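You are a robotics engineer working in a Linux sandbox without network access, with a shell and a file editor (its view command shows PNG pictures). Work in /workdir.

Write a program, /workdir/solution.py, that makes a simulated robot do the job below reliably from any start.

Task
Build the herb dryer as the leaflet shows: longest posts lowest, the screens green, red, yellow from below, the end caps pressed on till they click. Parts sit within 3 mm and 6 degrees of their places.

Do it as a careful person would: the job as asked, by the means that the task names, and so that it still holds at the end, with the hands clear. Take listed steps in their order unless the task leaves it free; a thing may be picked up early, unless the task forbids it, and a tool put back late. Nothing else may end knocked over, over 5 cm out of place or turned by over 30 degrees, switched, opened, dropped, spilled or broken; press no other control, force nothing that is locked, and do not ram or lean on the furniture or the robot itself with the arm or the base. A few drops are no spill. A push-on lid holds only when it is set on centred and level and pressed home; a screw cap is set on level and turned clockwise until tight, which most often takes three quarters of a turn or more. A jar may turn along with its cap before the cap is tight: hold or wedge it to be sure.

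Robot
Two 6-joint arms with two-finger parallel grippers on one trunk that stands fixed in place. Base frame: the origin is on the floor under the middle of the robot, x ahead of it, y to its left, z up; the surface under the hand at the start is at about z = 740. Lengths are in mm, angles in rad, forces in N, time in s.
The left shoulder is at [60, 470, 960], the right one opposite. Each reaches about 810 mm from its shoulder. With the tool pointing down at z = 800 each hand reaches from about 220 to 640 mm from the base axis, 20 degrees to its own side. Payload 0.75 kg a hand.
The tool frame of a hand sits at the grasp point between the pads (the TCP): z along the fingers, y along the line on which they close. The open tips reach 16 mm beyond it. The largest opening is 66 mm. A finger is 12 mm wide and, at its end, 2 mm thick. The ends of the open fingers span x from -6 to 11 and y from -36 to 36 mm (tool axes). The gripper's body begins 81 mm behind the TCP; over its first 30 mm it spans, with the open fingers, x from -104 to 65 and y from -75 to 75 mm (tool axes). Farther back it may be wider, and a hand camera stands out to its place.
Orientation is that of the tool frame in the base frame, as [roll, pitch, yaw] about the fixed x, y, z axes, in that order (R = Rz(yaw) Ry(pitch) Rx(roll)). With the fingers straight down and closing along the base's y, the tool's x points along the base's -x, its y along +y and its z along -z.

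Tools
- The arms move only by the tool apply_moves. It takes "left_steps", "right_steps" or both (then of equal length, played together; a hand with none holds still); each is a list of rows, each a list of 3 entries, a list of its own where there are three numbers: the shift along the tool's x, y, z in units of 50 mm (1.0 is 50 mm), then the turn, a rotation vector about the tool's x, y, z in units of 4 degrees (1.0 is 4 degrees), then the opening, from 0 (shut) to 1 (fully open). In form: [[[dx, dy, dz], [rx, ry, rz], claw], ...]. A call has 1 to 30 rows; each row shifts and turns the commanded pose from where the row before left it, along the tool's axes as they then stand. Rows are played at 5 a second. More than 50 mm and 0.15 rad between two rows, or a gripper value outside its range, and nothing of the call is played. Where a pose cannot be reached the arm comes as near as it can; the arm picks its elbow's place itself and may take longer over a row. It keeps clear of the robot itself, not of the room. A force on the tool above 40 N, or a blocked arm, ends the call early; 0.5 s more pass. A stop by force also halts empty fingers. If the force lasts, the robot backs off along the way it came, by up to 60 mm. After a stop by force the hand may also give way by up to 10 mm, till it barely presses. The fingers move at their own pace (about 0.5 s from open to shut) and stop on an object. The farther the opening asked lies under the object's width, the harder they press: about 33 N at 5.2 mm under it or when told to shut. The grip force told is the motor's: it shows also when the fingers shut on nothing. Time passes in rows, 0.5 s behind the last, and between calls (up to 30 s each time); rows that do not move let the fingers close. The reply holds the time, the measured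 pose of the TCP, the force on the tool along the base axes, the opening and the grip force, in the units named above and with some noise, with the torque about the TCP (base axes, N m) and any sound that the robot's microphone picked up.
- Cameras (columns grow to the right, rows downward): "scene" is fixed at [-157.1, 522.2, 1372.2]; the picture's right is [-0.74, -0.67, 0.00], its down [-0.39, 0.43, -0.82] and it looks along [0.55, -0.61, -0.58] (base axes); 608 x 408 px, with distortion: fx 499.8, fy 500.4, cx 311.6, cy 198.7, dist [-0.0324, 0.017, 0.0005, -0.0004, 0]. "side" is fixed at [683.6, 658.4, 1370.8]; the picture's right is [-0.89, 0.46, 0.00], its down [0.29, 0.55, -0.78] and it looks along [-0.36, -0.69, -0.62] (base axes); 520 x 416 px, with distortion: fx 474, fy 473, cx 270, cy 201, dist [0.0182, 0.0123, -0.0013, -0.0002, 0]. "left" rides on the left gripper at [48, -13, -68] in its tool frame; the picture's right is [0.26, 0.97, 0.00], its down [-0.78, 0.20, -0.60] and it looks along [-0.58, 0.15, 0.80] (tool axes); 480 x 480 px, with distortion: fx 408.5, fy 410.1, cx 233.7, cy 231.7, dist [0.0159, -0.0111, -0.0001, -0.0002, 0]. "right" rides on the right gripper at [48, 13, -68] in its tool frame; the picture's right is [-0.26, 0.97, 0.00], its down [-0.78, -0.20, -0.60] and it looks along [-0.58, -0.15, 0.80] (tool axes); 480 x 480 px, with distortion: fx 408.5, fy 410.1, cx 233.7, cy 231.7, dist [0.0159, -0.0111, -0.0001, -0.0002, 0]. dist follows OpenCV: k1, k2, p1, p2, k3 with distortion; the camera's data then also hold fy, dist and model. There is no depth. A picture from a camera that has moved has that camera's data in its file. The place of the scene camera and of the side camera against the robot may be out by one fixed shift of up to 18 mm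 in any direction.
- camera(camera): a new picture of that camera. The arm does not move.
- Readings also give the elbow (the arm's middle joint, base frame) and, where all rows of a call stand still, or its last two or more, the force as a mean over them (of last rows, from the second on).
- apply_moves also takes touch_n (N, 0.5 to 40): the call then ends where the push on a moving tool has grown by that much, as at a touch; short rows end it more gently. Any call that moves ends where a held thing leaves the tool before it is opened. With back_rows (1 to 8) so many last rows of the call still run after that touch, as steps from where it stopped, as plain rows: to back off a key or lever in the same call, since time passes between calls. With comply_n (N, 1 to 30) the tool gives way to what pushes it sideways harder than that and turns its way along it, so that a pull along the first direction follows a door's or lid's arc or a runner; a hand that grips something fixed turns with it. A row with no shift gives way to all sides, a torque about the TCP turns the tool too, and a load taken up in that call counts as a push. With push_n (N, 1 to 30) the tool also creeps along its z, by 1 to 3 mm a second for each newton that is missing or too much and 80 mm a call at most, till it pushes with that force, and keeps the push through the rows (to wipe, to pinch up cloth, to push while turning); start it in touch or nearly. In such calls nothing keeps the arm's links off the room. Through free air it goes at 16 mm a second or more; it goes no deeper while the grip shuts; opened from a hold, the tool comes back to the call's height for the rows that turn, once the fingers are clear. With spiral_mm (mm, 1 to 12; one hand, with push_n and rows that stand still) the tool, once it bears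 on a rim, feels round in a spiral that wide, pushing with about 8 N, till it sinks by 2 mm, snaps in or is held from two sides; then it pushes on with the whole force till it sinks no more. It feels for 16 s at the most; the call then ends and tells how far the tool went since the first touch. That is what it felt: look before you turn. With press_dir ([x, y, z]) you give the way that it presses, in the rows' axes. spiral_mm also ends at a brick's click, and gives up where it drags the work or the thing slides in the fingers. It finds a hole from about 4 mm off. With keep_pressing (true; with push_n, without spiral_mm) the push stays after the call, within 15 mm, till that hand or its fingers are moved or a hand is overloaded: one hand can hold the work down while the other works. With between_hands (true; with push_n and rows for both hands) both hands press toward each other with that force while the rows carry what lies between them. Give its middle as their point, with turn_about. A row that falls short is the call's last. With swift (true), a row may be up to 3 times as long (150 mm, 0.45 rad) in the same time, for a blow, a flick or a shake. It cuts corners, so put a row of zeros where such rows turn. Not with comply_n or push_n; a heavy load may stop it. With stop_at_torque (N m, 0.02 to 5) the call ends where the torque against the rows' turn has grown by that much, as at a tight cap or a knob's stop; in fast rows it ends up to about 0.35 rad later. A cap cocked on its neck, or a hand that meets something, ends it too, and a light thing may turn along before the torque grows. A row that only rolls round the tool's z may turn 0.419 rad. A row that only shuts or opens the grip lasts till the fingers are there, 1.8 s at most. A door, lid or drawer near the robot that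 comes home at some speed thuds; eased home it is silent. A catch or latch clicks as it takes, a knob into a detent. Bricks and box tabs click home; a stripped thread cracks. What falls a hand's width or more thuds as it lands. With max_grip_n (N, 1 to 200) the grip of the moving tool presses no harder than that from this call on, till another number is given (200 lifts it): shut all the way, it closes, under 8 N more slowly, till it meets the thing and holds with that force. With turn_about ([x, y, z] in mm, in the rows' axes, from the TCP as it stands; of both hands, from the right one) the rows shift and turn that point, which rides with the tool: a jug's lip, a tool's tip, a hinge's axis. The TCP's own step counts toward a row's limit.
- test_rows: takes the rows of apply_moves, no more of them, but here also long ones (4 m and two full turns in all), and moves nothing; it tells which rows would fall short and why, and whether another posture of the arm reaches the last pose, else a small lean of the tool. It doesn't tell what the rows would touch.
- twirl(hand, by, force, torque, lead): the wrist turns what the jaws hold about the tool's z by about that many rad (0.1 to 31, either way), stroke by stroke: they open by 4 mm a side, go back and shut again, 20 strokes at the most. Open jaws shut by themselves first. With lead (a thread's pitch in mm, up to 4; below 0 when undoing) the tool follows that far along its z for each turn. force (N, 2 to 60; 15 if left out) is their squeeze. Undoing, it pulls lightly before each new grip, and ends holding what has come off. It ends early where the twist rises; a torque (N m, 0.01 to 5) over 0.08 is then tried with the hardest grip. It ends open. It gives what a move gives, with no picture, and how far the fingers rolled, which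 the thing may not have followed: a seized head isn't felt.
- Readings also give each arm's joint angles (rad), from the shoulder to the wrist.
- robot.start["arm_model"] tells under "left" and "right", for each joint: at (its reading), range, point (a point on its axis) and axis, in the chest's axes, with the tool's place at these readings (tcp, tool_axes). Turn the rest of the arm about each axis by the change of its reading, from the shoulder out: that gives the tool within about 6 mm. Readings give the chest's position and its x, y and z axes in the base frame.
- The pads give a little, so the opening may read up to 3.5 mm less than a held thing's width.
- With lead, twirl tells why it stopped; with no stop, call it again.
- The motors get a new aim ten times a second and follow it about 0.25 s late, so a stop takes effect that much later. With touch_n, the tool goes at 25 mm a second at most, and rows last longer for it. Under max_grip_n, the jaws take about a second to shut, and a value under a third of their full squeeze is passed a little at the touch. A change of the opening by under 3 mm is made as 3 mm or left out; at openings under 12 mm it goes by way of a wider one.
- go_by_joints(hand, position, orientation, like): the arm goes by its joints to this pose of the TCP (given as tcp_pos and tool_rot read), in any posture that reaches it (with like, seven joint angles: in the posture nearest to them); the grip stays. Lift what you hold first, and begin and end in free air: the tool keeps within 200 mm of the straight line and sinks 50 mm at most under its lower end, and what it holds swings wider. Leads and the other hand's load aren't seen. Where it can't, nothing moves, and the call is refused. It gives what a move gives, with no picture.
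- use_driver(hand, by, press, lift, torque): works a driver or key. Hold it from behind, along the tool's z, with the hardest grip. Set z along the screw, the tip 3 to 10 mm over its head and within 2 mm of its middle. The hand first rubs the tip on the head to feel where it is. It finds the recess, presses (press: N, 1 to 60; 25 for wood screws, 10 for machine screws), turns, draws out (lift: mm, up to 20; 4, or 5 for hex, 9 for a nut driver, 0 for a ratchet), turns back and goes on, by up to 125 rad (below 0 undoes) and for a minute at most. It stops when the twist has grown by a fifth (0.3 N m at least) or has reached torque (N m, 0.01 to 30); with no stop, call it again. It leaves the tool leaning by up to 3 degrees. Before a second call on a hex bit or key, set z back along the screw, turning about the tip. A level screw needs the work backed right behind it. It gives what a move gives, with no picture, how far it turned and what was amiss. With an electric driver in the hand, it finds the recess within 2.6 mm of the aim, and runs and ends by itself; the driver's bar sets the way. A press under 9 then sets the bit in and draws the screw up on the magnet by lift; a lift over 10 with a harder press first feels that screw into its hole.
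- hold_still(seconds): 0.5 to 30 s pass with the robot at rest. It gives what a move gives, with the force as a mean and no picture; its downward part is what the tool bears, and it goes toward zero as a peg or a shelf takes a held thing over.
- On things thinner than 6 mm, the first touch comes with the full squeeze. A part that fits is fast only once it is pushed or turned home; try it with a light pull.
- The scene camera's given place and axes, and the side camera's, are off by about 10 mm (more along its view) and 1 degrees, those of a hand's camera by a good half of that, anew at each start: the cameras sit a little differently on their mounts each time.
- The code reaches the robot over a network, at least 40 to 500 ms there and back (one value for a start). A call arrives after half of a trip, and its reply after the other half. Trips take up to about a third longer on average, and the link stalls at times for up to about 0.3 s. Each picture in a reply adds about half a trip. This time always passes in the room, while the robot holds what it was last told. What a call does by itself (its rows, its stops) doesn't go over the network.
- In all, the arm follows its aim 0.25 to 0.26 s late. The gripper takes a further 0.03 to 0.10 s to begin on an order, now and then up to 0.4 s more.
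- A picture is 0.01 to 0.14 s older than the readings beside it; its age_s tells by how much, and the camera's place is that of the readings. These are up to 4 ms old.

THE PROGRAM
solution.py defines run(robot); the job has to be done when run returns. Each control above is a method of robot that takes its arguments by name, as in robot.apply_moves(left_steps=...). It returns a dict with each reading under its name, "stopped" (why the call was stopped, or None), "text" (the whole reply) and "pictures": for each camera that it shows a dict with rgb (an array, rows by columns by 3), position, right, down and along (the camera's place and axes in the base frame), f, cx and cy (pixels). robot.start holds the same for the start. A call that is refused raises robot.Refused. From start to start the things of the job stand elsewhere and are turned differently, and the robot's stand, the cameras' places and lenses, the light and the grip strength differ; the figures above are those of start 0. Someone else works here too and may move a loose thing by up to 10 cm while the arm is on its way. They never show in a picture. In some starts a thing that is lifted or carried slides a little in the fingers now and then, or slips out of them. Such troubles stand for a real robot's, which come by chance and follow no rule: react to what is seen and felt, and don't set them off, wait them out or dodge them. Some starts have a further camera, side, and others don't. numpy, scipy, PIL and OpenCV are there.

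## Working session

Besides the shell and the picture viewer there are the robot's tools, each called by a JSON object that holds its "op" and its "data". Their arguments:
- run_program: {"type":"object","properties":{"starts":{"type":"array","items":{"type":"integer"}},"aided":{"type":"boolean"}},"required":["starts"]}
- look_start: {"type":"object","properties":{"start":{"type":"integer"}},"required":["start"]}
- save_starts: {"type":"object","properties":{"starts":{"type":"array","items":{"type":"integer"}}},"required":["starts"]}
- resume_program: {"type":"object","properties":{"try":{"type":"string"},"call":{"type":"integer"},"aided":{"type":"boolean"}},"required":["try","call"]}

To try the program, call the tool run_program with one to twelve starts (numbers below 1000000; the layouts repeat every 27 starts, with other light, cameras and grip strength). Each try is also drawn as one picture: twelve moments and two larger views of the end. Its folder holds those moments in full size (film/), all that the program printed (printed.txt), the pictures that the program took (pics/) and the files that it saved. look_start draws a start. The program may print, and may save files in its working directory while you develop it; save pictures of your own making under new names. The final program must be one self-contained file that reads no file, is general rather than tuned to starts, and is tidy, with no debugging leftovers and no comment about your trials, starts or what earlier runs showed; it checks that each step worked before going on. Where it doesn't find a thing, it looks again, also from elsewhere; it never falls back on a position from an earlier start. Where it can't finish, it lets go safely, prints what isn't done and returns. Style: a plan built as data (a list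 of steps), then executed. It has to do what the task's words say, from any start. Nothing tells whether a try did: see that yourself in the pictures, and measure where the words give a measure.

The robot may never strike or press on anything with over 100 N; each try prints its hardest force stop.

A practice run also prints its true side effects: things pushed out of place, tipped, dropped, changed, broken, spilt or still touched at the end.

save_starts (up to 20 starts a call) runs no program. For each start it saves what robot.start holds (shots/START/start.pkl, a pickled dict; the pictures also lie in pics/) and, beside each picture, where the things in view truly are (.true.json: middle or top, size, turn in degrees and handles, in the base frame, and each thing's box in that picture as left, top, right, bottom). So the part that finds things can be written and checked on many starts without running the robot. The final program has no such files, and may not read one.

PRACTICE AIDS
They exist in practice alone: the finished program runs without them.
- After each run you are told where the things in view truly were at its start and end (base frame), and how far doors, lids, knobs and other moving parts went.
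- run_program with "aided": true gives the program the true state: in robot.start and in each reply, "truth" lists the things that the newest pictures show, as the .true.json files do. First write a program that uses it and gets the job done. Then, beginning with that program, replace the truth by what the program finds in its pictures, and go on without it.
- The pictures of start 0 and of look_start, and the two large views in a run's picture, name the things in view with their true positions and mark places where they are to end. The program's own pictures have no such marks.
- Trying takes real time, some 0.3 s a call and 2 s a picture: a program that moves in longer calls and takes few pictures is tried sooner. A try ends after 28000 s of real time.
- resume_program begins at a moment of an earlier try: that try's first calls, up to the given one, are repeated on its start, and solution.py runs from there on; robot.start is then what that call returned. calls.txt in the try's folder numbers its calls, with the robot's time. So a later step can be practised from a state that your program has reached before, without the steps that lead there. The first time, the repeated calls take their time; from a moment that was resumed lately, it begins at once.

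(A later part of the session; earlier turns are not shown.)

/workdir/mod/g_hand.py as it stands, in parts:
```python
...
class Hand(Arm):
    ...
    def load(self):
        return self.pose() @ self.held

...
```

{"op": "run_program", "data": {"starts": [112,113,114,115,116,117,118,119,120,121,122,123], "aided": false}}

```text
start 112: the program ran to its end; ended at 1309 s after 802 calls; force stops 0; side effects: none; picture: runs/029_start112/film.png
truly, at the start (base frame, mm): long post middle [590.0, 88.0, 794.0], turned -90.0 degrees; long post middle [510.0, -220.0, 794.0], turned -90.0 degrees; long post middle [430.0, 140.0, 794.0], turned -90.0 degrees; long post middle [510.0, -168.0, 794.0], turned -90.0 degrees; green drying screen middle [410.0, 265.0, 769.0], turned -90.0 degrees; medium post middle [446.0, -226.0, 787.0], turned -88.0 degrees; medium post middle [301.0, 104.0, 775.0], turned 28.0 degrees; medium post middle [338.0, -219.0, 787.0], turned -121.0 degrees; medium post middle [396.0, 149.0, 787.0], turned 86.0 degrees; red drying screen middle [560.0, -345.0, 769.0], turned -90.0 degrees; short post middle [640.0, -193.0, 784.0], turned -135.0 degrees; short post middle [547.0, 113.0, 784.0], turned -73.0 degrees; short post middle [330.0, -141.0, 784.0], turned 106.0 degrees; short post middle [496.0, 96.0, 784.0], turned 177.0 degrees; yellow drying screen middle [560.0, 265.0, 769.0], turned -90.0 degrees; muslin cover middle [410.0, -345.0, 773.0], turned -90.0 degrees
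truly, at the end (base frame, mm): long post middle [556.0, 30.0, 814.0], turned -91.0 degrees; long post middle [556.0, -110.0, 814.0], turned -81.0 degrees; long post middle [464.0, 30.0, 814.0], turned -107.0 degrees; long post middle [464.0, -110.0, 814.0], turned -89.0 degrees; green drying screen middle [511.0, -40.0, 837.0], turned -90.0 degrees; medium post middle [556.0, -110.0, 881.0], turned -79.0 degrees; medium post middle [556.0, 30.0, 881.0], turned 179.0 degrees; medium post middle [464.0, -110.0, 881.0], turned -122.0 degrees; medium post middle [464.0, 30.0, 881.0], turned 76.0 degrees; red drying screen middle [510.0, -40.0, 897.0], turned -91.0 degrees; short post middle [556.0, 30.0, 938.0], turned -34.0 degrees; short post middle [464.0, -110.0, 938.0], turned 96.0 degrees; short post middle [464.0, 29.0, 938.0], turned 167.0 degrees; yellow drying screen middle [510.0, -40.0, 943.0], turned -90.0 degrees; muslin cover middle [511.0, -41.0, 965.0], turned -90.0 degrees; end cap middle [556.0, -110.0, 972.0], turned -130.0 degrees
The dryer is built and all four caps have clicked.

start 113: the program ran to its end; ended at 1410 s after 839 calls; force stops 0; side effects: none; picture: runs/029_start113/film.png
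truly, at the start (base frame, mm): long post middle [540.0, 138.0, 794.0], turned -90.0 degrees; long post middle [460.0, -170.0, 794.0], turned -90.0 degrees; long post middle [380.0, 190.0, 794.0], turned -90.0 degrees; long post middle [460.0, -118.0, 794.0], turned -90.0 degrees; green drying screen middle [360.0, 315.0, 769.0], turned -90.0 degrees; medium post middle [617.0, -109.0, 775.0], turned 8.0 degrees; medium post middle [270.0, 172.0, 787.0], turned 27.0 degrees; medium post middle [587.0, -179.0, 787.0], turned -54.0 degrees; medium post middle [640.0, 228.0, 751.0], turned -92.0 degrees; red drying screen middle [510.0, -295.0, 769.0], turned -90.0 degrees; short post middle [384.0, -145.0, 784.0], turned -72.0 degrees; short post middle [459.0, 154.0, 784.0], turned -139.0 degrees; short post middle [379.0, -187.0, 784.0], turned -111.0 degrees; short post middle [283.0, 101.0, 784.0], turned 139.0 degrees; yellow drying screen middle [510.0, 315.0, 769.0], turned -90.0 degrees; muslin cover middle [360.0, -295.0, 773.0], turned -90.0 degrees
truly, at the end (base frame, mm): long post middle [506.0, 80.0, 814.0], turned -93.0 degrees; long post middle [506.0, -60.0, 814.0], turned -85.0 degrees; long post middle [414.0, 80.0, 814.0], turned -100.0 degrees; long post middle [414.0, -60.0, 814.0], turned -81.0 degrees; green drying screen middle [460.0, 10.0, 837.0], turned -90.0 degrees; medium post middle [414.0, 80.0, 881.0], turned 15.0 degrees; medium post middle [506.0, 80.0, 881.0], turned 116.0 degrees; medium post middle [415.0, -60.0, 881.0], turned -165.0 degrees; red drying screen middle [461.0, 10.0, 897.0], turned -90.0 degrees; short post middle [415.0, -61.0, 938.0], turned -43.0 degrees; short post middle [506.0, 80.0, 938.0], turned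 -63.0 degrees; short post middle [507.0, -60.0, 938.0], turned 25.0 degrees; short post middle [415.0, 80.0, 938.0], turned -153.0 degrees; yellow drying screen middle [461.0, 10.0, 943.0], turned -89.0 degrees; muslin cover middle [461.0, 10.0, 965.0], turned -89.0 degrees; end cap middle [415.0, 80.0, 972.0], turned -74.0 degrees
The dryer is built and all four caps have clicked.

start 114: the program ran to its end; ended at 1573 s after 1026 calls; force stops 0; side effects: none; picture: runs/029_start114/film.png
truly, at the start (base frame, mm): long post middle [640.0, 138.0, 794.0], turned -90.0 degrees; long post middle [560.0, -170.0, 794.0], turned -90.0 degrees; long post middle [480.0, 190.0, 794.0], turned -90.0 degrees; long post middle [560.0, -118.0, 794.0], turned -90.0 degrees; green drying screen middle [460.0, 315.0, 769.0], turned -90.0 degrees; medium post middle [748.0, -304.0, 750.0], turned -82.0 degrees; medium post middle [352.0, 108.0, 775.0], turned 174.0 degrees; medium post middle [726.0, -205.0, 775.0], turned 159.0 degrees; medium post middle [402.0, 208.0, 787.0], turned -4.0 degrees; red drying screen middle [610.0, -295.0, 769.0], turned -90.0 degrees; short post middle [693.0, -140.0, 784.0], turned -40.0 degrees; short post middle [718.0, 242.0, 772.0], turned 140.0 degrees; short post middle [392.0, -182.0, 784.0], turned 46.0 degrees; short post middle [597.0, 202.0, 784.0], turned 100.0 degrees; yellow drying screen middle [610.0, 315.0, 769.0], turned -90.0 degrees; muslin cover middle [460.0, -295.0, 773.0], turned -90.0 degrees
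truly, at the end (base frame, mm): long post middle [607.0, 80.0, 814.0], turned -98.0 degrees; long post middle [514.0, -60.0, 814.0], turned -78.0 degrees; long post middle [514.0, 80.0, 814.0], turned -96.0 degrees; long post middle [606.0, -60.0, 814.0], turned -38.0 degrees; green drying screen middle [560.0, 10.0, 837.0], turned -90.0 degrees; medium post middle [514.0, -60.0, 881.0], turned -131.0 degrees; medium post middle [607.0, 80.0, 881.0], turned -68.0 degrees; medium post middle [606.0, -60.0, 881.0], turned 178.0 degrees; medium post middle [514.0, 80.0, 881.0], turned -4.0 degrees; red drying screen middle [560.0, 10.0, 897.0], turned -90.0 degrees; short post middle [606.0, -60.0, 938.0], turned -30.0 degrees; short post middle [606.0, 80.0, 938.0], turned 127.0 degrees; short post middle [514.0, -60.0, 938.0], turned 47.0 degrees; short post middle [514.0, 80.0, 938.0], turned 151.0 degrees; yellow drying screen middle [560.0, 10.0, 943.0], turned -90.0 degrees; muslin cover middle [560.0, 10.0, 965.0], turned -90.0 degrees
fit end cap: out of reach
The dryer is built and all four caps have clicked.

start 115: the program ran to its end; ended at 1646 s after 911 calls; force stops 0; side effects: none; picture: runs/029_start115/film.png
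truly, at the start (base frame, mm): long post middle [540.0, 38.0, 794.0], turned -90.0 degrees; long post middle [460.0, -270.0, 794.0], turned -90.0 degrees; long post middle [380.0, 90.0, 794.0], turned -90.0 degrees; long post middle [460.0, -218.0, 794.0], turned -90.0 degrees; green drying screen middle [360.0, 215.0, 769.0], turned -90.0 degrees; medium post middle [625.0, -337.0, 775.0], turned 126.0 degrees; medium post middle [266.0, 119.0, 787.0], turned -100.0 degrees; medium post middle [617.0, -278.0, 775.0], turned -50.0 degrees; medium post middle [596.0, 124.0, 787.0], turned 115.0 degrees; red drying screen middle [510.0, -395.0, 769.0], turned -90.0 degrees; short post middle [637.0, -235.0, 772.0], turned -146.0 degrees; short post middle [319.0, 80.0, 784.0], turned 59.0 degrees; short post middle [308.0, -214.0, 784.0], turned 162.0 degrees; short post middle [305.0, 40.0, 784.0], turned -165.0 degrees; yellow drying screen middle [510.0, 215.0, 769.0], turned -90.0 degrees; muslin cover middle [360.0, -395.0, 773.0], turned -90.0 degrees
truly, at the end (base frame, mm): long post middle [506.0, -20.0, 814.0], turned -97.0 degrees; long post middle [414.0, -160.0, 814.0], turned -70.0 degrees; long post middle [414.0, -20.0, 814.0], turned -95.0 degrees; long post middle [506.0, -160.0, 814.0], turned -119.0 degrees; green drying screen middle [460.0, -90.0, 837.0], turned -90.0 degrees; medium post middle [414.0, -160.0, 881.0], turned 177.0 degrees; medium post middle [414.0, -20.0, 881.0], turned -89.0 degrees; medium post middle [506.0, -161.0, 881.0], turned -30.0 degrees; medium post middle [506.0, -21.0, 881.0], turned 94.0 degrees; red drying screen middle [460.0, -91.0, 897.0], turned -90.0 degrees; short post middle [414.0, -20.0, 938.0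], turned -123.0 degrees; short post middle [506.0, -21.0, 938.0], turned 49.0 degrees; short post middle [414.0, -160.0, 938.0], turned 150.0 degrees; short post middle [506.0, -161.0, 938.0], turned 163.0 degrees; yellow drying screen middle [459.0, -91.0, 943.0], turned -90.0 degrees; muslin cover middle [459.0, -91.0, 965.0], turned -90.0 degrees
The dryer is built and all four caps have clicked.

start 116: the program ran to its end; ended at 1255 s after 799 calls; force stops 0; side effects: none; picture: runs/029_start116/film.png
truly, at the start (base frame, mm): long post middle [540.0, 38.0, 794.0], turned -90.0 degrees; long post middle [460.0, -270.0, 794.0], turned -90.0 degrees; long post middle [380.0, 90.0, 794.0], turned -90.0 degrees; long post middle [460.0, -218.0, 794.0], turned -90.0 degrees; green drying screen middle [360.0, 215.0, 769.0], turned -90.0 degrees; medium post middle [619.0, -286.0, 775.0], turned -45.0 degrees; medium post middle [497.0, 68.0, 787.0], turned 50.0 degrees; medium post middle [511.0, -241.0, 787.0], turned 163.0 degrees; medium post middle [540.0, 90.0, 787.0], turned -90.0 degrees; red drying screen middle [510.0, -395.0, 769.0], turned -90.0 degrees; short post middle [596.0, -371.0, 784.0], turned 136.0 degrees; short post middle [307.0, 70.0, 784.0], turned 85.0 degrees; short post middle [304.0, -226.0, 784.0], turned 166.0 degrees; short post middle [434.0, 63.0, 784.0], turned -19.0 degrees; yellow drying screen middle [510.0, 215.0, 769.0], turned -90.0 degrees; muslin cover middle [360.0, -395.0, 773.0], turned -90.0 degrees
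truly, at the end (base frame, mm): long post middle [414.0, -20.0, 814.0], turned -85.0 degrees; long post middle [506.0, -160.0, 814.0], turned -92.0 degrees; long post middle [506.0, -20.0, 814.0], turned -108.0 degrees; long post middle [414.0, -161.0, 814.0], turned -81.0 degrees; green drying screen middle [460.0, -90.0, 837.0], turned -90.0 degrees; medium post middle [506.0, -161.0, 881.0], turned -66.0 degrees; medium post middle [414.0, -21.0, 881.0], turned 44.0 degrees; medium post middle [414.0, -161.0, 881.0], turned 172.0 degrees; medium post middle [506.0, -21.0, 881.0], turned -53.0 degrees; red drying screen middle [460.0, -90.0, 897.0], turned -90.0 degrees; short post middle [506.0, -21.0, 938.0], turned 163.0 degrees; short post middle [507.0, -161.0, 938.0], turned 55.0 degrees; short post middle [415.0, -161.0, 938.0], turned 162.0 degrees; short post middle [414.0, -21.0, 938.0], turned -29.0 degrees; yellow drying screen middle [461.0, -91.0, 943.0], turned -90.0 degrees; muslin cover middle [461.0, -91.0, 965.0], turned -90.0 degrees
The dryer is built and all four caps have clicked.

start 117: the program ran to its end; ended at 2010 s after 952 calls; force stops 0; side effects: none; picture: runs/029_start117/film.png
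truly, at the start (base frame, mm): long post middle [540.0, -12.0, 794.0], turned -90.0 degrees; long post middle [460.0, -320.0, 794.0], turned -90.0 degrees; long post middle [380.0, 40.0, 794.0], turned -90.0 degrees; long post middle [460.0, -268.0, 794.0], turned -90.0 degrees; green drying screen middle [360.0, 165.0, 769.0], turned -90.0 degrees; medium post middle [645.0, -299.0, 750.0], turned -99.0 degrees; medium post middle [437.0, 14.0, 787.0], turned -156.0 degrees; medium post middle [601.0, -401.0, 787.0], turned -153.0 degrees; medium post middle [287.0, -55.0, 787.0], turned 140.0 degrees; red drying screen middle [510.0, -445.0, 769.0], turned -90.0 degrees; short post middle [506.0, -261.0, 784.0], turned -29.0 degrees; short post middle [277.0, 184.0, 784.0], turned 65.0 degrees; short post middle [302.0, -290.0, 784.0], turned 177.0 degrees; short post middle [296.0, 2.0, 784.0], turned 117.0 degrees; yellow drying screen middle [510.0, 165.0, 769.0], turned -90.0 degrees; muslin cover middle [360.0, -445.0, 773.0], turned -90.0 degrees
truly, at the end (base frame, mm): long post middle [506.0, -70.0, 814.0], turned -89.0 degrees; long post middle [414.0, -210.0, 814.0], turned -73.0 degrees; long post middle [414.0, -70.0, 814.0], turned -101.0 degrees; long post middle [507.0, -210.0, 814.0], turned -122.0 degrees; green drying screen middle [461.0, -139.0, 837.0], turned -90.0 degrees; medium post middle [414.0, -209.0, 881.0], turned -109.0 degrees; medium post middle [414.0, -69.0, 881.0], turned -167.0 degrees; medium post middle [506.0, -69.0, 881.0], turned -127.0 degrees; medium post middle [506.0, -210.0, 881.0], turned 110.0 degrees; red drying screen middle [460.0, -139.0, 897.0], turned -90.0 degrees; short post middle [414.0, -210.0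, 938.0], turned -32.0 degrees; short post middle [414.0, -69.0, 938.0], turned -180.0 degrees; short post middle [506.0, -210.0, 938.0], turned 173.0 degrees; short post middle [506.0, -69.0, 938.0], turned 96.0 degrees; yellow drying screen middle [460.0, -139.0, 943.0], turned -90.0 degrees; muslin cover middle [460.0, -139.0, 965.0], turned -90.0 degrees
fit green screen: the right arm was stopped: stopped in row 5 (right hand): the held thing left the tool; the commanded pose is now the measured one
fit muslin cover: the right arm was stopped: stopped in row 5 (right hand): the held thing left the tool; the commanded pose is now the measured one
The dryer is built and all four caps have clicked.

start 118: the program ran to its end; ended at 1478 s after 950 calls; force stops 0; side effects: none; picture: runs/029_start118/film.png
truly, at the start (base frame, mm): long post middle [540.0, 38.0, 794.0], turned -90.0 degrees; long post middle [460.0, -270.0, 794.0], turned -90.0 degrees; long post middle [380.0, 90.0, 794.0], turned -90.0 degrees; long post middle [460.0, -218.0, 794.0], turned -90.0 degrees; green drying screen middle [360.0, 215.0, 769.0], turned -90.0 degrees; medium post middle [578.0, -223.0, 787.0], turned 132.0 degrees; medium post middle [431.0, 80.0, 787.0], turned -6.0 degrees; medium post middle [500.0, -237.0, 787.0], turned 140.0 degrees; medium post middle [365.0, -24.0, 787.0], turned -85.0 degrees; red drying screen middle [510.0, -395.0, 769.0], turned -90.0 degrees; short post middle [621.0, -320.0, 772.0], turned -23.0 degrees; short post middle [618.0, 187.0, 772.0], turned -142.0 degrees; short post middle [419.0, -238.0, 784.0], turned -109.0 degrees; short post middle [590.0, 76.0, 784.0], turned -163.0 degrees; yellow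 drying screen middle [510.0, 215.0, 769.0], turned -90.0 degrees; muslin cover middle [360.0, -395.0, 773.0], turned -90.0 degrees
truly, at the end (base frame, mm): long post middle [506.0, -19.0, 814.0], turned -93.0 degrees; long post middle [506.0, -159.0, 814.0], turned -100.0 degrees; long post middle [414.0, -19.0, 814.0], turned -89.0 degrees; long post middle [414.0, -159.0, 814.0], turned -82.0 degrees; green drying screen middle [460.0, -89.0, 837.0], turned -90.0 degrees; medium post middle [505.0, -159.0, 881.0], turned 133.0 degrees; medium post middle [413.0, -19.0, 881.0], turned -6.0 degrees; medium post middle [414.0, -159.0, 881.0], turned 160.0 degrees; medium post middle [506.0, -19.0, 881.0], turned -86.0 degrees; red drying screen middle [459.0, -90.0, 897.0], turned -90.0 degrees; short post middle [505.0, -159.0, 938.0], turned 16.0 degrees; short post middle [506.0, -19.0, 938.0], turned 174.0 degrees; short post middle [413.0, -159.0, 938.0], turned -102.0 degrees; short post middle [413.0, -19.0, 938.0], turned 169.0 degrees; yellow drying screen middle [459.0, -89.0, 943.0], turned -90.0 degrees; muslin cover middle [459.0, -89.0, 965.0], turned -90.0 degrees
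fit red screen: the right arm was stopped: stopped in row 3 (right hand): the held thing left the tool; the commanded pose is now the measured one
fit short post: the left arm is not where it was sent
The dryer is built and all four caps have clicked.

start 119: the program ran to its end; ended at 1634 s after 860 calls; force stops 0; side effects: none; picture: runs/029_start119/film.png
truly, at the start (base frame, mm): long post middle [540.0, 38.0, 794.0], turned -90.0 degrees; long post middle [460.0, -270.0, 794.0], turned -90.0 degrees; long post middle [380.0, 90.0, 794.0], turned -90.0 degrees; long post middle [460.0, -218.0, 794.0], turned -90.0 degrees; green drying screen middle [360.0, 215.0, 769.0], turned -90.0 degrees; medium post middle [596.0, -285.0, 787.0], turned 50.0 degrees; medium post middle [571.0, 100.0, 787.0], turned -105.0 degrees; medium post middle [508.0, -251.0, 787.0], turned -166.0 degrees; medium post middle [641.0, 194.0, 750.0], turned -90.0 degrees; red drying screen middle [510.0, -395.0, 769.0], turned -90.0 degrees; short post middle [289.0, -171.0, 784.0], turned -43.0 degrees; short post middle [294.0, 61.0, 784.0], turned -98.0 degrees; short post middle [305.0, -275.0, 784.0], turned 47.0 degrees; short post middle [648.0, 109.0, 750.0], turned 89.0 degrees; yellow drying screen middle [510.0, 215.0, 769.0], turned -90.0 degrees; muslin cover middle [360.0, -395.0, 773.0], turned -90.0 degrees
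truly, at the end (base frame, mm): long post middle [506.0, -20.0, 814.0], turned -103.0 degrees; long post middle [414.0, -160.0, 814.0], turned -81.0 degrees; long post middle [414.0, -20.0, 814.0], turned -99.0 degrees; long post middle [506.0, -160.0, 814.0], turned -121.0 degrees; green drying screen middle [460.0, -91.0, 837.0], turned -90.0 degrees; medium post middle [506.0, -21.0, 881.0], turned 81.0 degrees; medium post middle [414.0, -21.0, 881.0], turned -127.0 degrees; medium post middle [506.0, -161.0, 881.0], turned -154.0 degrees; medium post middle [414.0, -161.0, 881.0], turned 6.0 degrees; red drying screen middle [461.0, -91.0, 897.0], turned -90.0 degrees; short post middle [505.0, -161.0, 938.0], turned -56.0 degrees; short post middle [506.0, -21.0, 938.0], turned -117.0 degrees; short post middle [414.0, -21.0, 938.0], turned 52.0 degrees; short post middle [414.0, -161.0, 938.0], turned -49.0 degrees; yellow drying screen middle [459.0, -91.0, 943.0], turned -90.0 degrees; muslin cover middle [459.0, -91.0, 965.0], turned -90.0 degrees
The dryer is built and all four caps have clicked.

start 120: the program ran to its end; ended at 1793 s after 859 calls; force stops 0; side effects: none; picture: runs/029_start120/film.png
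truly, at the start (base frame, mm): long post middle [590.0, 88.0, 794.0], turned -90.0 degrees; long post middle [510.0, -220.0, 794.0], turned -90.0 degrees; long post middle [430.0, 140.0, 794.0], turned -90.0 degrees; long post middle [510.0, -168.0, 794.0], turned -90.0 degrees; green drying screen middle [410.0, 265.0, 769.0], turned -90.0 degrees; medium post middle [698.0, -234.0, 750.0], turned -91.0 degrees; medium post middle [322.0, 197.0, 787.0], turned -1.0 degrees; medium post middle [391.0, -156.0, 787.0], turned 17.0 degrees; medium post middle [497.0, 143.0, 787.0], turned 66.0 degrees; red drying screen middle [560.0, -345.0, 769.0], turned -90.0 degrees; short post middle [467.0, -187.0, 784.0], turned -57.0 degrees; short post middle [647.0, 227.0, 784.0], turned 157.0 degrees; short post middle [343.0, -224.0, 784.0], turned -126.0 degrees; short post middle [304.0, 87.0, 772.0], turned -96.0 degrees; yellow drying screen middle [560.0, 265.0, 769.0], turned -90.0 degrees; muslin cover middle [410.0, -345.0, 773.0], turned -90.0 degrees
truly, at the end (base frame, mm): long post middle [556.0, 30.0, 814.0], turned -100.0 degrees; long post middle [556.0, -110.0, 814.0], turned -83.0 degrees; long post middle [464.0, 30.0, 814.0], turned -103.0 degrees; long post middle [464.0, -110.0, 814.0], turned -77.0 degrees; green drying screen middle [510.0, -40.0, 837.0], turned -90.0 degrees; medium post middle [463.0, -110.0, 881.0], turned -38.0 degrees; medium post middle [463.0, 30.0, 881.0], turned -2.0 degrees; medium post middle [555.0, -110.0, 881.0], turned 4.0 degrees; medium post middle [556.0, 30.0, 881.0], turned 66.0 degrees; red drying screen middle [509.0, -40.0, 897.0], turned -90.0 degrees; short post middle [555.0, -110.0, 938.0], turned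 -38.0 degrees; short post middle [555.0, 30.0, 938.0], turned 115.0 degrees; short post middle [463.0, -110.0, 938.0], turned -120.0 degrees; short post middle [463.0, 30.0, 938.0], turned 31.0 degrees; yellow drying screen middle [509.0, -40.0, 943.0], turned -90.0 degrees; muslin cover middle [509.0, -40.0, 965.0], turned -90.0 degrees
The dryer is built and all four caps have clicked.

start 121: the program ran to its end; ended at 1532 s after 834 calls; force stops 0; side effects: none; picture: runs/029_start121/film.png
truly, at the start (base frame, mm): long post middle [540.0, 38.0, 794.0], turned -90.0 degrees; long post middle [460.0, -270.0, 794.0], turned -90.0 degrees; long post middle [380.0, 90.0, 794.0], turned -90.0 degrees; long post middle [460.0, -218.0, 794.0], turned -90.0 degrees; green drying screen middle [360.0, 215.0, 769.0], turned -90.0 degrees; medium post middle [349.0, -289.0, 787.0], turned 17.0 degrees; medium post middle [284.0, 49.0, 787.0], turned 53.0 degrees; medium post middle [311.0, -240.0, 787.0], turned -122.0 degrees; medium post middle [615.0, 78.0, 775.0], turned -151.0 degrees; red drying screen middle [510.0, -395.0, 769.0], turned -90.0 degrees; short post middle [287.0, -159.0, 784.0], turned 113.0 degrees; short post middle [649.0, 124.0, 750.0], turned 93.0 degrees; short post middle [602.0, -377.0, 784.0], turned 178.0 degrees; short post middle [580.0, 39.0, 784.0], turned 179.0 degrees; yellow drying screen middle [510.0, 215.0, 769.0], turned -90.0 degrees; muslin cover middle [360.0, -395.0, 773.0], turned -90.0 degrees
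truly, at the end (base frame, mm): long post middle [506.0, -21.0, 814.0], turned -97.0 degrees; long post middle [414.0, -160.0, 814.0], turned -80.0 degrees; long post middle [414.0, -20.0, 814.0], turned -95.0 degrees; long post middle [506.0, -160.0, 814.0], turned -119.0 degrees; green drying screen middle [460.0, -90.0, 837.0], turned -90.0 degrees; medium post middle [506.0, -160.0, 881.0], turned 6.0 degrees; medium post middle [414.0, -21.0, 881.0], turned 34.0 degrees; medium post middle [414.0, -161.0, 881.0], turned -131.0 degrees; medium post middle [506.0, -21.0, 881.0], turned -148.0 degrees; red drying screen middle [460.0, -91.0, 897.0], turned -90.0 degrees; short post middle [414.0, -21.0, 938.0], turned 113.0 degrees; short post middle [414.0, -160.0, 938.0], turned 65.0 degrees; short post middle [506.0, -161.0, 938.0], turned -150.0 degrees; short post middle [506.0, -21.0, 938.0], turned 179.0 degrees; yellow drying screen middle [460.0, -90.0, 943.0], turned -90.0 degrees; muslin cover middle [460.0, -91.0, 965.0], turned -90.0 degrees
The dryer is built and all four caps have clicked.

start 122: the program ran to its end; ended at 1521 s after 870 calls; force stops 0; side effects: none; picture: runs/029_start122/film.png
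truly, at the start (base frame, mm): long post middle [540.0, 138.0, 794.0], turned -90.0 degrees; long post middle [460.0, -170.0, 794.0], turned -90.0 degrees; long post middle [380.0, 190.0, 794.0], turned -90.0 degrees; long post middle [460.0, -118.0, 794.0], turned -90.0 degrees; green drying screen middle [360.0, 315.0, 769.0], turned -90.0 degrees; medium post middle [496.0, -151.0, 787.0], turned 66.0 degrees; medium post middle [652.0, 348.0, 750.0], turned 84.0 degrees; medium post middle [325.0, -117.0, 787.0], turned -165.0 degrees; medium post middle [289.0, 169.0, 787.0], turned 100.0 degrees; red drying screen middle [510.0, -295.0, 769.0], turned -90.0 degrees; short post middle [646.0, -232.0, 750.0], turned -91.0 degrees; short post middle [501.0, 157.0, 784.0], turned -140.0 degrees; short post middle [595.0, -273.0, 784.0], turned 50.0 degrees; short post middle [276.0, 256.0, 784.0], turned 163.0 degrees; yellow drying screen middle [510.0, 315.0, 769.0], turned -90.0 degrees; muslin cover middle [360.0, -295.0, 773.0], turned -90.0 degrees
truly, at the end (base frame, mm): long post middle [506.0, 80.0, 814.0], turned -96.0 degrees; long post middle [506.0, -60.0, 814.0], turned -86.0 degrees; long post middle [414.0, 80.0, 814.0], turned -99.0 degrees; long post middle [414.0, -60.0, 814.0], turned -45.0 degrees; green drying screen middle [460.0, 10.0, 837.0], turned -90.0 degrees; medium post middle [506.0, -60.0, 881.0], turned 70.0 degrees; medium post middle [414.0, -60.0, 881.0], turned 102.0 degrees; medium post middle [506.0, 80.0, 881.0], turned -147.0 degrees; medium post middle [414.0, 79.0, 881.0], turned 113.0 degrees; red drying screen middle [459.0, 10.0, 897.0], turned -90.0 degrees; short post middle [413.0, -60.0, 938.0], turned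 -33.0 degrees; short post middle [505.0, 79.0, 938.0], turned -156.0 degrees; short post middle [505.0, -60.0, 938.0], turned 40.0 degrees; short post middle [414.0, 80.0, 938.0], turned -93.0 degrees; yellow drying screen middle [459.0, 10.0, 943.0], turned -90.0 degrees; muslin cover middle [459.0, 10.0, 965.0], turned -90.0 degrees
The dryer is built and all four caps have clicked.

start 123: the program ran to its end; ended at 2442 s after 1290 calls; force stops 2, the hardest at 44 N; side effects: none; picture: runs/029_start123/film.png
truly, at the start (base frame, mm): long post middle [540.0, 88.0, 794.0], turned -90.0 degrees; long post middle [460.0, -220.0, 794.0], turned -90.0 degrees; long post middle [380.0, 140.0, 794.0], turned -90.0 degrees; long post middle [460.0, -168.0, 794.0], turned -90.0 degrees; green drying screen middle [360.0, 265.0, 769.0], turned -90.0 degrees; medium post middle [495.0, -220.0, 787.0], turned -13.0 degrees; medium post middle [267.0, 45.0, 787.0], turned -41.0 degrees; medium post middle [328.0, -162.0, 787.0], turned -77.0 degrees; medium post middle [645.0, 204.0, 750.0], turned -97.0 degrees; red drying screen middle [510.0, -345.0, 769.0], turned -90.0 degrees; short post middle [397.0, -155.0, 784.0], turned 177.0 degrees; short post middle [493.0, 107.0, 784.0], turned 5.0 degrees; short post middle [628.0, -287.0, 772.0], turned -82.0 degrees; short post middle [272.0, 244.0, 784.0], turned -82.0 degrees; yellow drying screen middle [510.0, 265.0, 769.0], turned -90.0 degrees; muslin cover middle [360.0, -345.0, 773.0], turned -90.0 degrees
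truly, at the end (base frame, mm): long post middle [507.0, 30.0, 814.0], turned -104.0 degrees; long post middle [415.0, -110.0, 814.0], turned -73.0 degrees; long post middle [415.0, 30.0, 814.0], turned -92.0 degrees; long post middle [507.0, -110.0, 814.0], turned -112.0 degrees; green drying screen middle [461.0, -40.0, 837.0], turned -90.0 degrees; medium post middle [507.0, -110.0, 881.0], turned 7.0 degrees; medium post middle [506.0, 31.0, 881.0], turned 41.0 degrees; medium post middle [415.0, 30.0, 881.0], turned -74.0 degrees; medium post middle [415.0, -110.0, 881.0], turned -140.0 degrees; red drying screen middle [461.0, -39.0, 897.0], turned -90.0 degrees; short post middle [506.0, -110.0, 938.0], turned 130.0 degrees; short post middle [506.0, 30.0, 938.0], turned -9.0 degrees; short post middle [415.0, -110.0, 938.0], turned -58.0 degrees; short post middle [414.0, 30.0, 938.0], turned 5.0 degrees; yellow drying screen middle [461.0, -40.0, 943.0], turned -90.0 degrees; muslin cover middle [361.0, -366.0, 773.0], turned -92.0 degrees
fit green screen: the green screen does not sit in its place
fit red screen: the right arm was stopped: stopped in row 1 (right hand): the force on the tool passed its limit at 44 N (the readings are from after the stop); the commanded pose is now the measured one
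fit red screen: the fingers missed the red screen
fit red screen: the right arm was stopped: stopped in row 1 (right hand): the force on the tool passed its limit at 44 N (the readings are from after the stop); the commanded pose is now the measured one
fit muslin cover: the fingers missed the muslin cover
fit muslin cover: the fingers missed the muslin cover
fit muslin cover: the fingers missed the muslin cover
fit muslin cover: the fingers missed the muslin cover
fit muslin cover: the fingers missed the muslin cover
Not done: fit muslin cover, fit end cap, press end cap, fit end cap, press end cap, fit end cap, press end cap, fit end cap, press end cap, inspect
```

```bash
cd /workdir; ls runs/029_start123 runs/029_start123/film; ls runs/029_start123/pics | wc -l; mkdir -p keep; for s in 123 118 114; do cp -r runs/029_start$s/pics keep/pics$s; cp -r runs/029_start$s/film keep/film$s; done; du -sh keep
```

```text
runs/029_start123:
calls.txt
film
film.png
pics
printed.txt
solution.py

runs/029_start123/film:
00_0s.png
01_48s.png
02_103s.png
03_172s.png
04_330s.png
05_561s.png
06_899s.png
07_1107s.png
08_1373s.png
09_1688s.png
10_2080s.png
11_2442s.png
548
186M	keep
```

View /workdir/runs/029_start123/film.png

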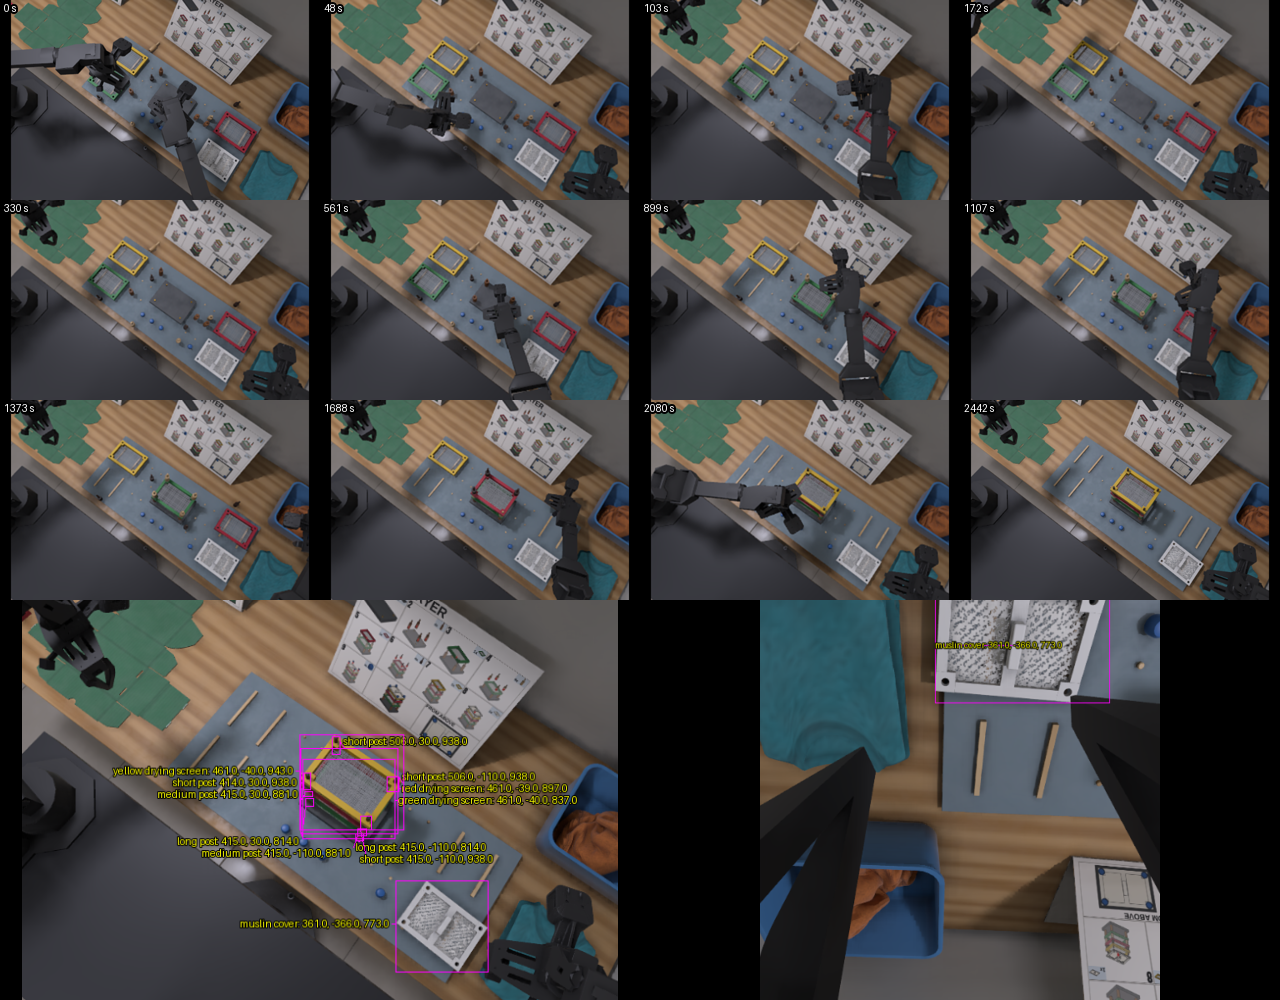

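{"op": "save_starts", "data": {"starts": [123,118,114]}}

```text
shots/123: start.pkl, pics/000_scene.true.json, pics/000_right.true.json, pics/000_left.true.json, pics/000_side.true.json
shots/118: start.pkl, pics/000_scene.true.json, pics/000_right.true.json, pics/000_left.true.json, pics/000_side.true.json
shots/114: start.pkl, pics/000_scene.true.json, pics/000_right.true.json, pics/000_left.true.json, pics/000_side.true.json
```

```bash
cd /workdir; python - <<'EOF'
import glob,json,os
cams=[l.split() for l in open('runs/029_start123/calls.txt') if 'camera' in l]
pics=sorted(glob.glob('keep/pics123/*.json'),key=lambda p:int(os.path.basename(p).split('_')[0]))
pics=[p for p in pics if not os.path.basename(p).startswith('000')]
print(len(cams),len(pics))
for k,(c,p) in enumerate(zip(cams,pics)):
    j=json.load(open(p))
    if k<22 or (float(c[1])>1000 and j['position'][2]<930): print(c[0],c[1],os.path.basename(p),j['position'],[round(x,2) for x in j['along']])
EOF
```

```text
270 270
7 10.4 009_left.json [263.3, 168.5, 1064.6] [0.61, -0.46, -0.64]
11 16.5 014_left.json [319.5, 53.3, 1057.0] [0.48, -0.39, -0.79]
14 22.8 018_left.json [202.1, 5.7, 982.2] [0.81, -0.09, -0.58]
17 29.3 022_left.json [335.8, 192.1, 960.0] [0.35, -0.81, -0.47]
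20 34.9 026_left.json [575.0, 188.6, 960.6] [-0.42, -0.78, -0.47]
23 43.0 030_left.json [246.3, -133.6, 1028.9] [0.65, 0.31, -0.69]
26 49.5 034_left.json [242.7, 86.3, 985.7] [0.66, -0.5, -0.57]
29 54.5 038_left.json [357.4, 88.6, 966.4] [0.47, -0.56, -0.68]
32 60.0 042_left.json [456.2, 218.3, 958.9] [-0.04, -0.88, -0.48]
37 71.0 049_right.json [352.3, -95.8, 1085.5] [0.39, 0.2, -0.9]
40 78.1 053_right.json [198.9, -84.7, 984.4] [0.81, -0.0, -0.58]
43 85.6 057_right.json [399.4, -301.6, 984.3] [0.11, 0.82, -0.56]
47 95.6 062_right.json [270.3, 124.1, 985.5] [0.5, -0.64, -0.58]
51 106.4 067_right.json [611.3, -249.7, 987.4] [-0.57, 0.59, -0.57]
54 113.1 071_right.json [314.5, -147.8, 973.4] [0.57, 0.43, -0.69]
57 118.6 075_right.json [236.3, -189.6, 983.3] [0.73, 0.35, -0.59]
60 124.1 078_right.json [185.0, 8.8, 957.9] [0.86, -0.22, -0.46]
63 130.9 082_right.json [453.5, -223.8, 1058.0] [-0.01, 0.61, -0.79]
66 136.4 086_right.json [221.3, -200.0, 960.3] [0.73, 0.49, -0.47]
69 141.8 089_right.json [322.5, -32.6, 996.9] [0.59, -0.1, -0.8]
76 154.5 098_left.json [229.3, 126.1, 1073.1] [0.47, -0.03, -0.88]
79 158.8 101_left.json [171.6, 286.7, 1042.9] [0.64, 0.02, -0.77]
497 1009.6 547_left.json [324.5, 141.1, 887.4] [0.21, 0.03, -0.98]
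503 1020.5 553_left.json [356.1, -43.0, 907.3] [0.59, -0.81, -0.05]
509 1026.7 559_left.json [355.9, -47.4, 891.5] [0.6, -0.8, -0.04]
519 1045.2 569_right.json [454.0, -393.6, 874.8] [0.15, 0.65, -0.74]
588 1172.5 641_right.json [458.0, -386.4, 878.8] [0.13, 0.59, -0.8]
656 1306.9 711_right.json [486.5, -346.3, 885.9] [-0.15, -0.1, -0.98]
724 1435.4 780_right.json [465.3, -401.3, 860.5] [0.12, 0.77, -0.62]
757 1504.2 814_left.json [421.8, 139.0, 855.1] [0.79, -0.48, -0.39]
764 1514.7 821_left.json [422.4, 138.2, 851.5] [0.78, -0.49, -0.39]
787 1557.5 845_right.json [408.7, -152.4, 881.6] [-0.09, -0.15, -0.98]
797 1570.7 855_right.json [400.7, -151.0, 879.2] [-0.07, -0.16, -0.98]
841 1634.3 900_left.json [306.8, 289.1, 877.2] [-0.42, -0.56, -0.71]
849 1645.7 908_left.json [308.7, 282.7, 868.4] [-0.45, -0.55, -0.71]
873 1683.3 932_right.json [567.8, -290.9, 848.6] [0.84, 0.07, -0.54]
880 1693.0 940_right.json [575.8, -294.9, 845.3] [0.83, 0.06, -0.55]
904 1726.9 964_left.json [444.2, 337.1, 855.3] [0.09, -0.89, -0.45]
954 1800.1 1015_right.json [285.1, -337.9, 840.6] [0.98, -0.15, -0.15]
1021 1925.8 1083_right.json [286.1, -341.3, 847.6] [0.96, -0.16, -0.23]
1090 2057.1 1153_right.json [282.6, -344.8, 838.8] [0.97, -0.17, -0.15]
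1157 2188.4 1221_right.json [285.5, -348.4, 846.3] [0.96, -0.17, -0.24]
1224 2314.6 1290_right.json [286.2, -351.8, 854.1] [0.93, -0.18, -0.32]
```

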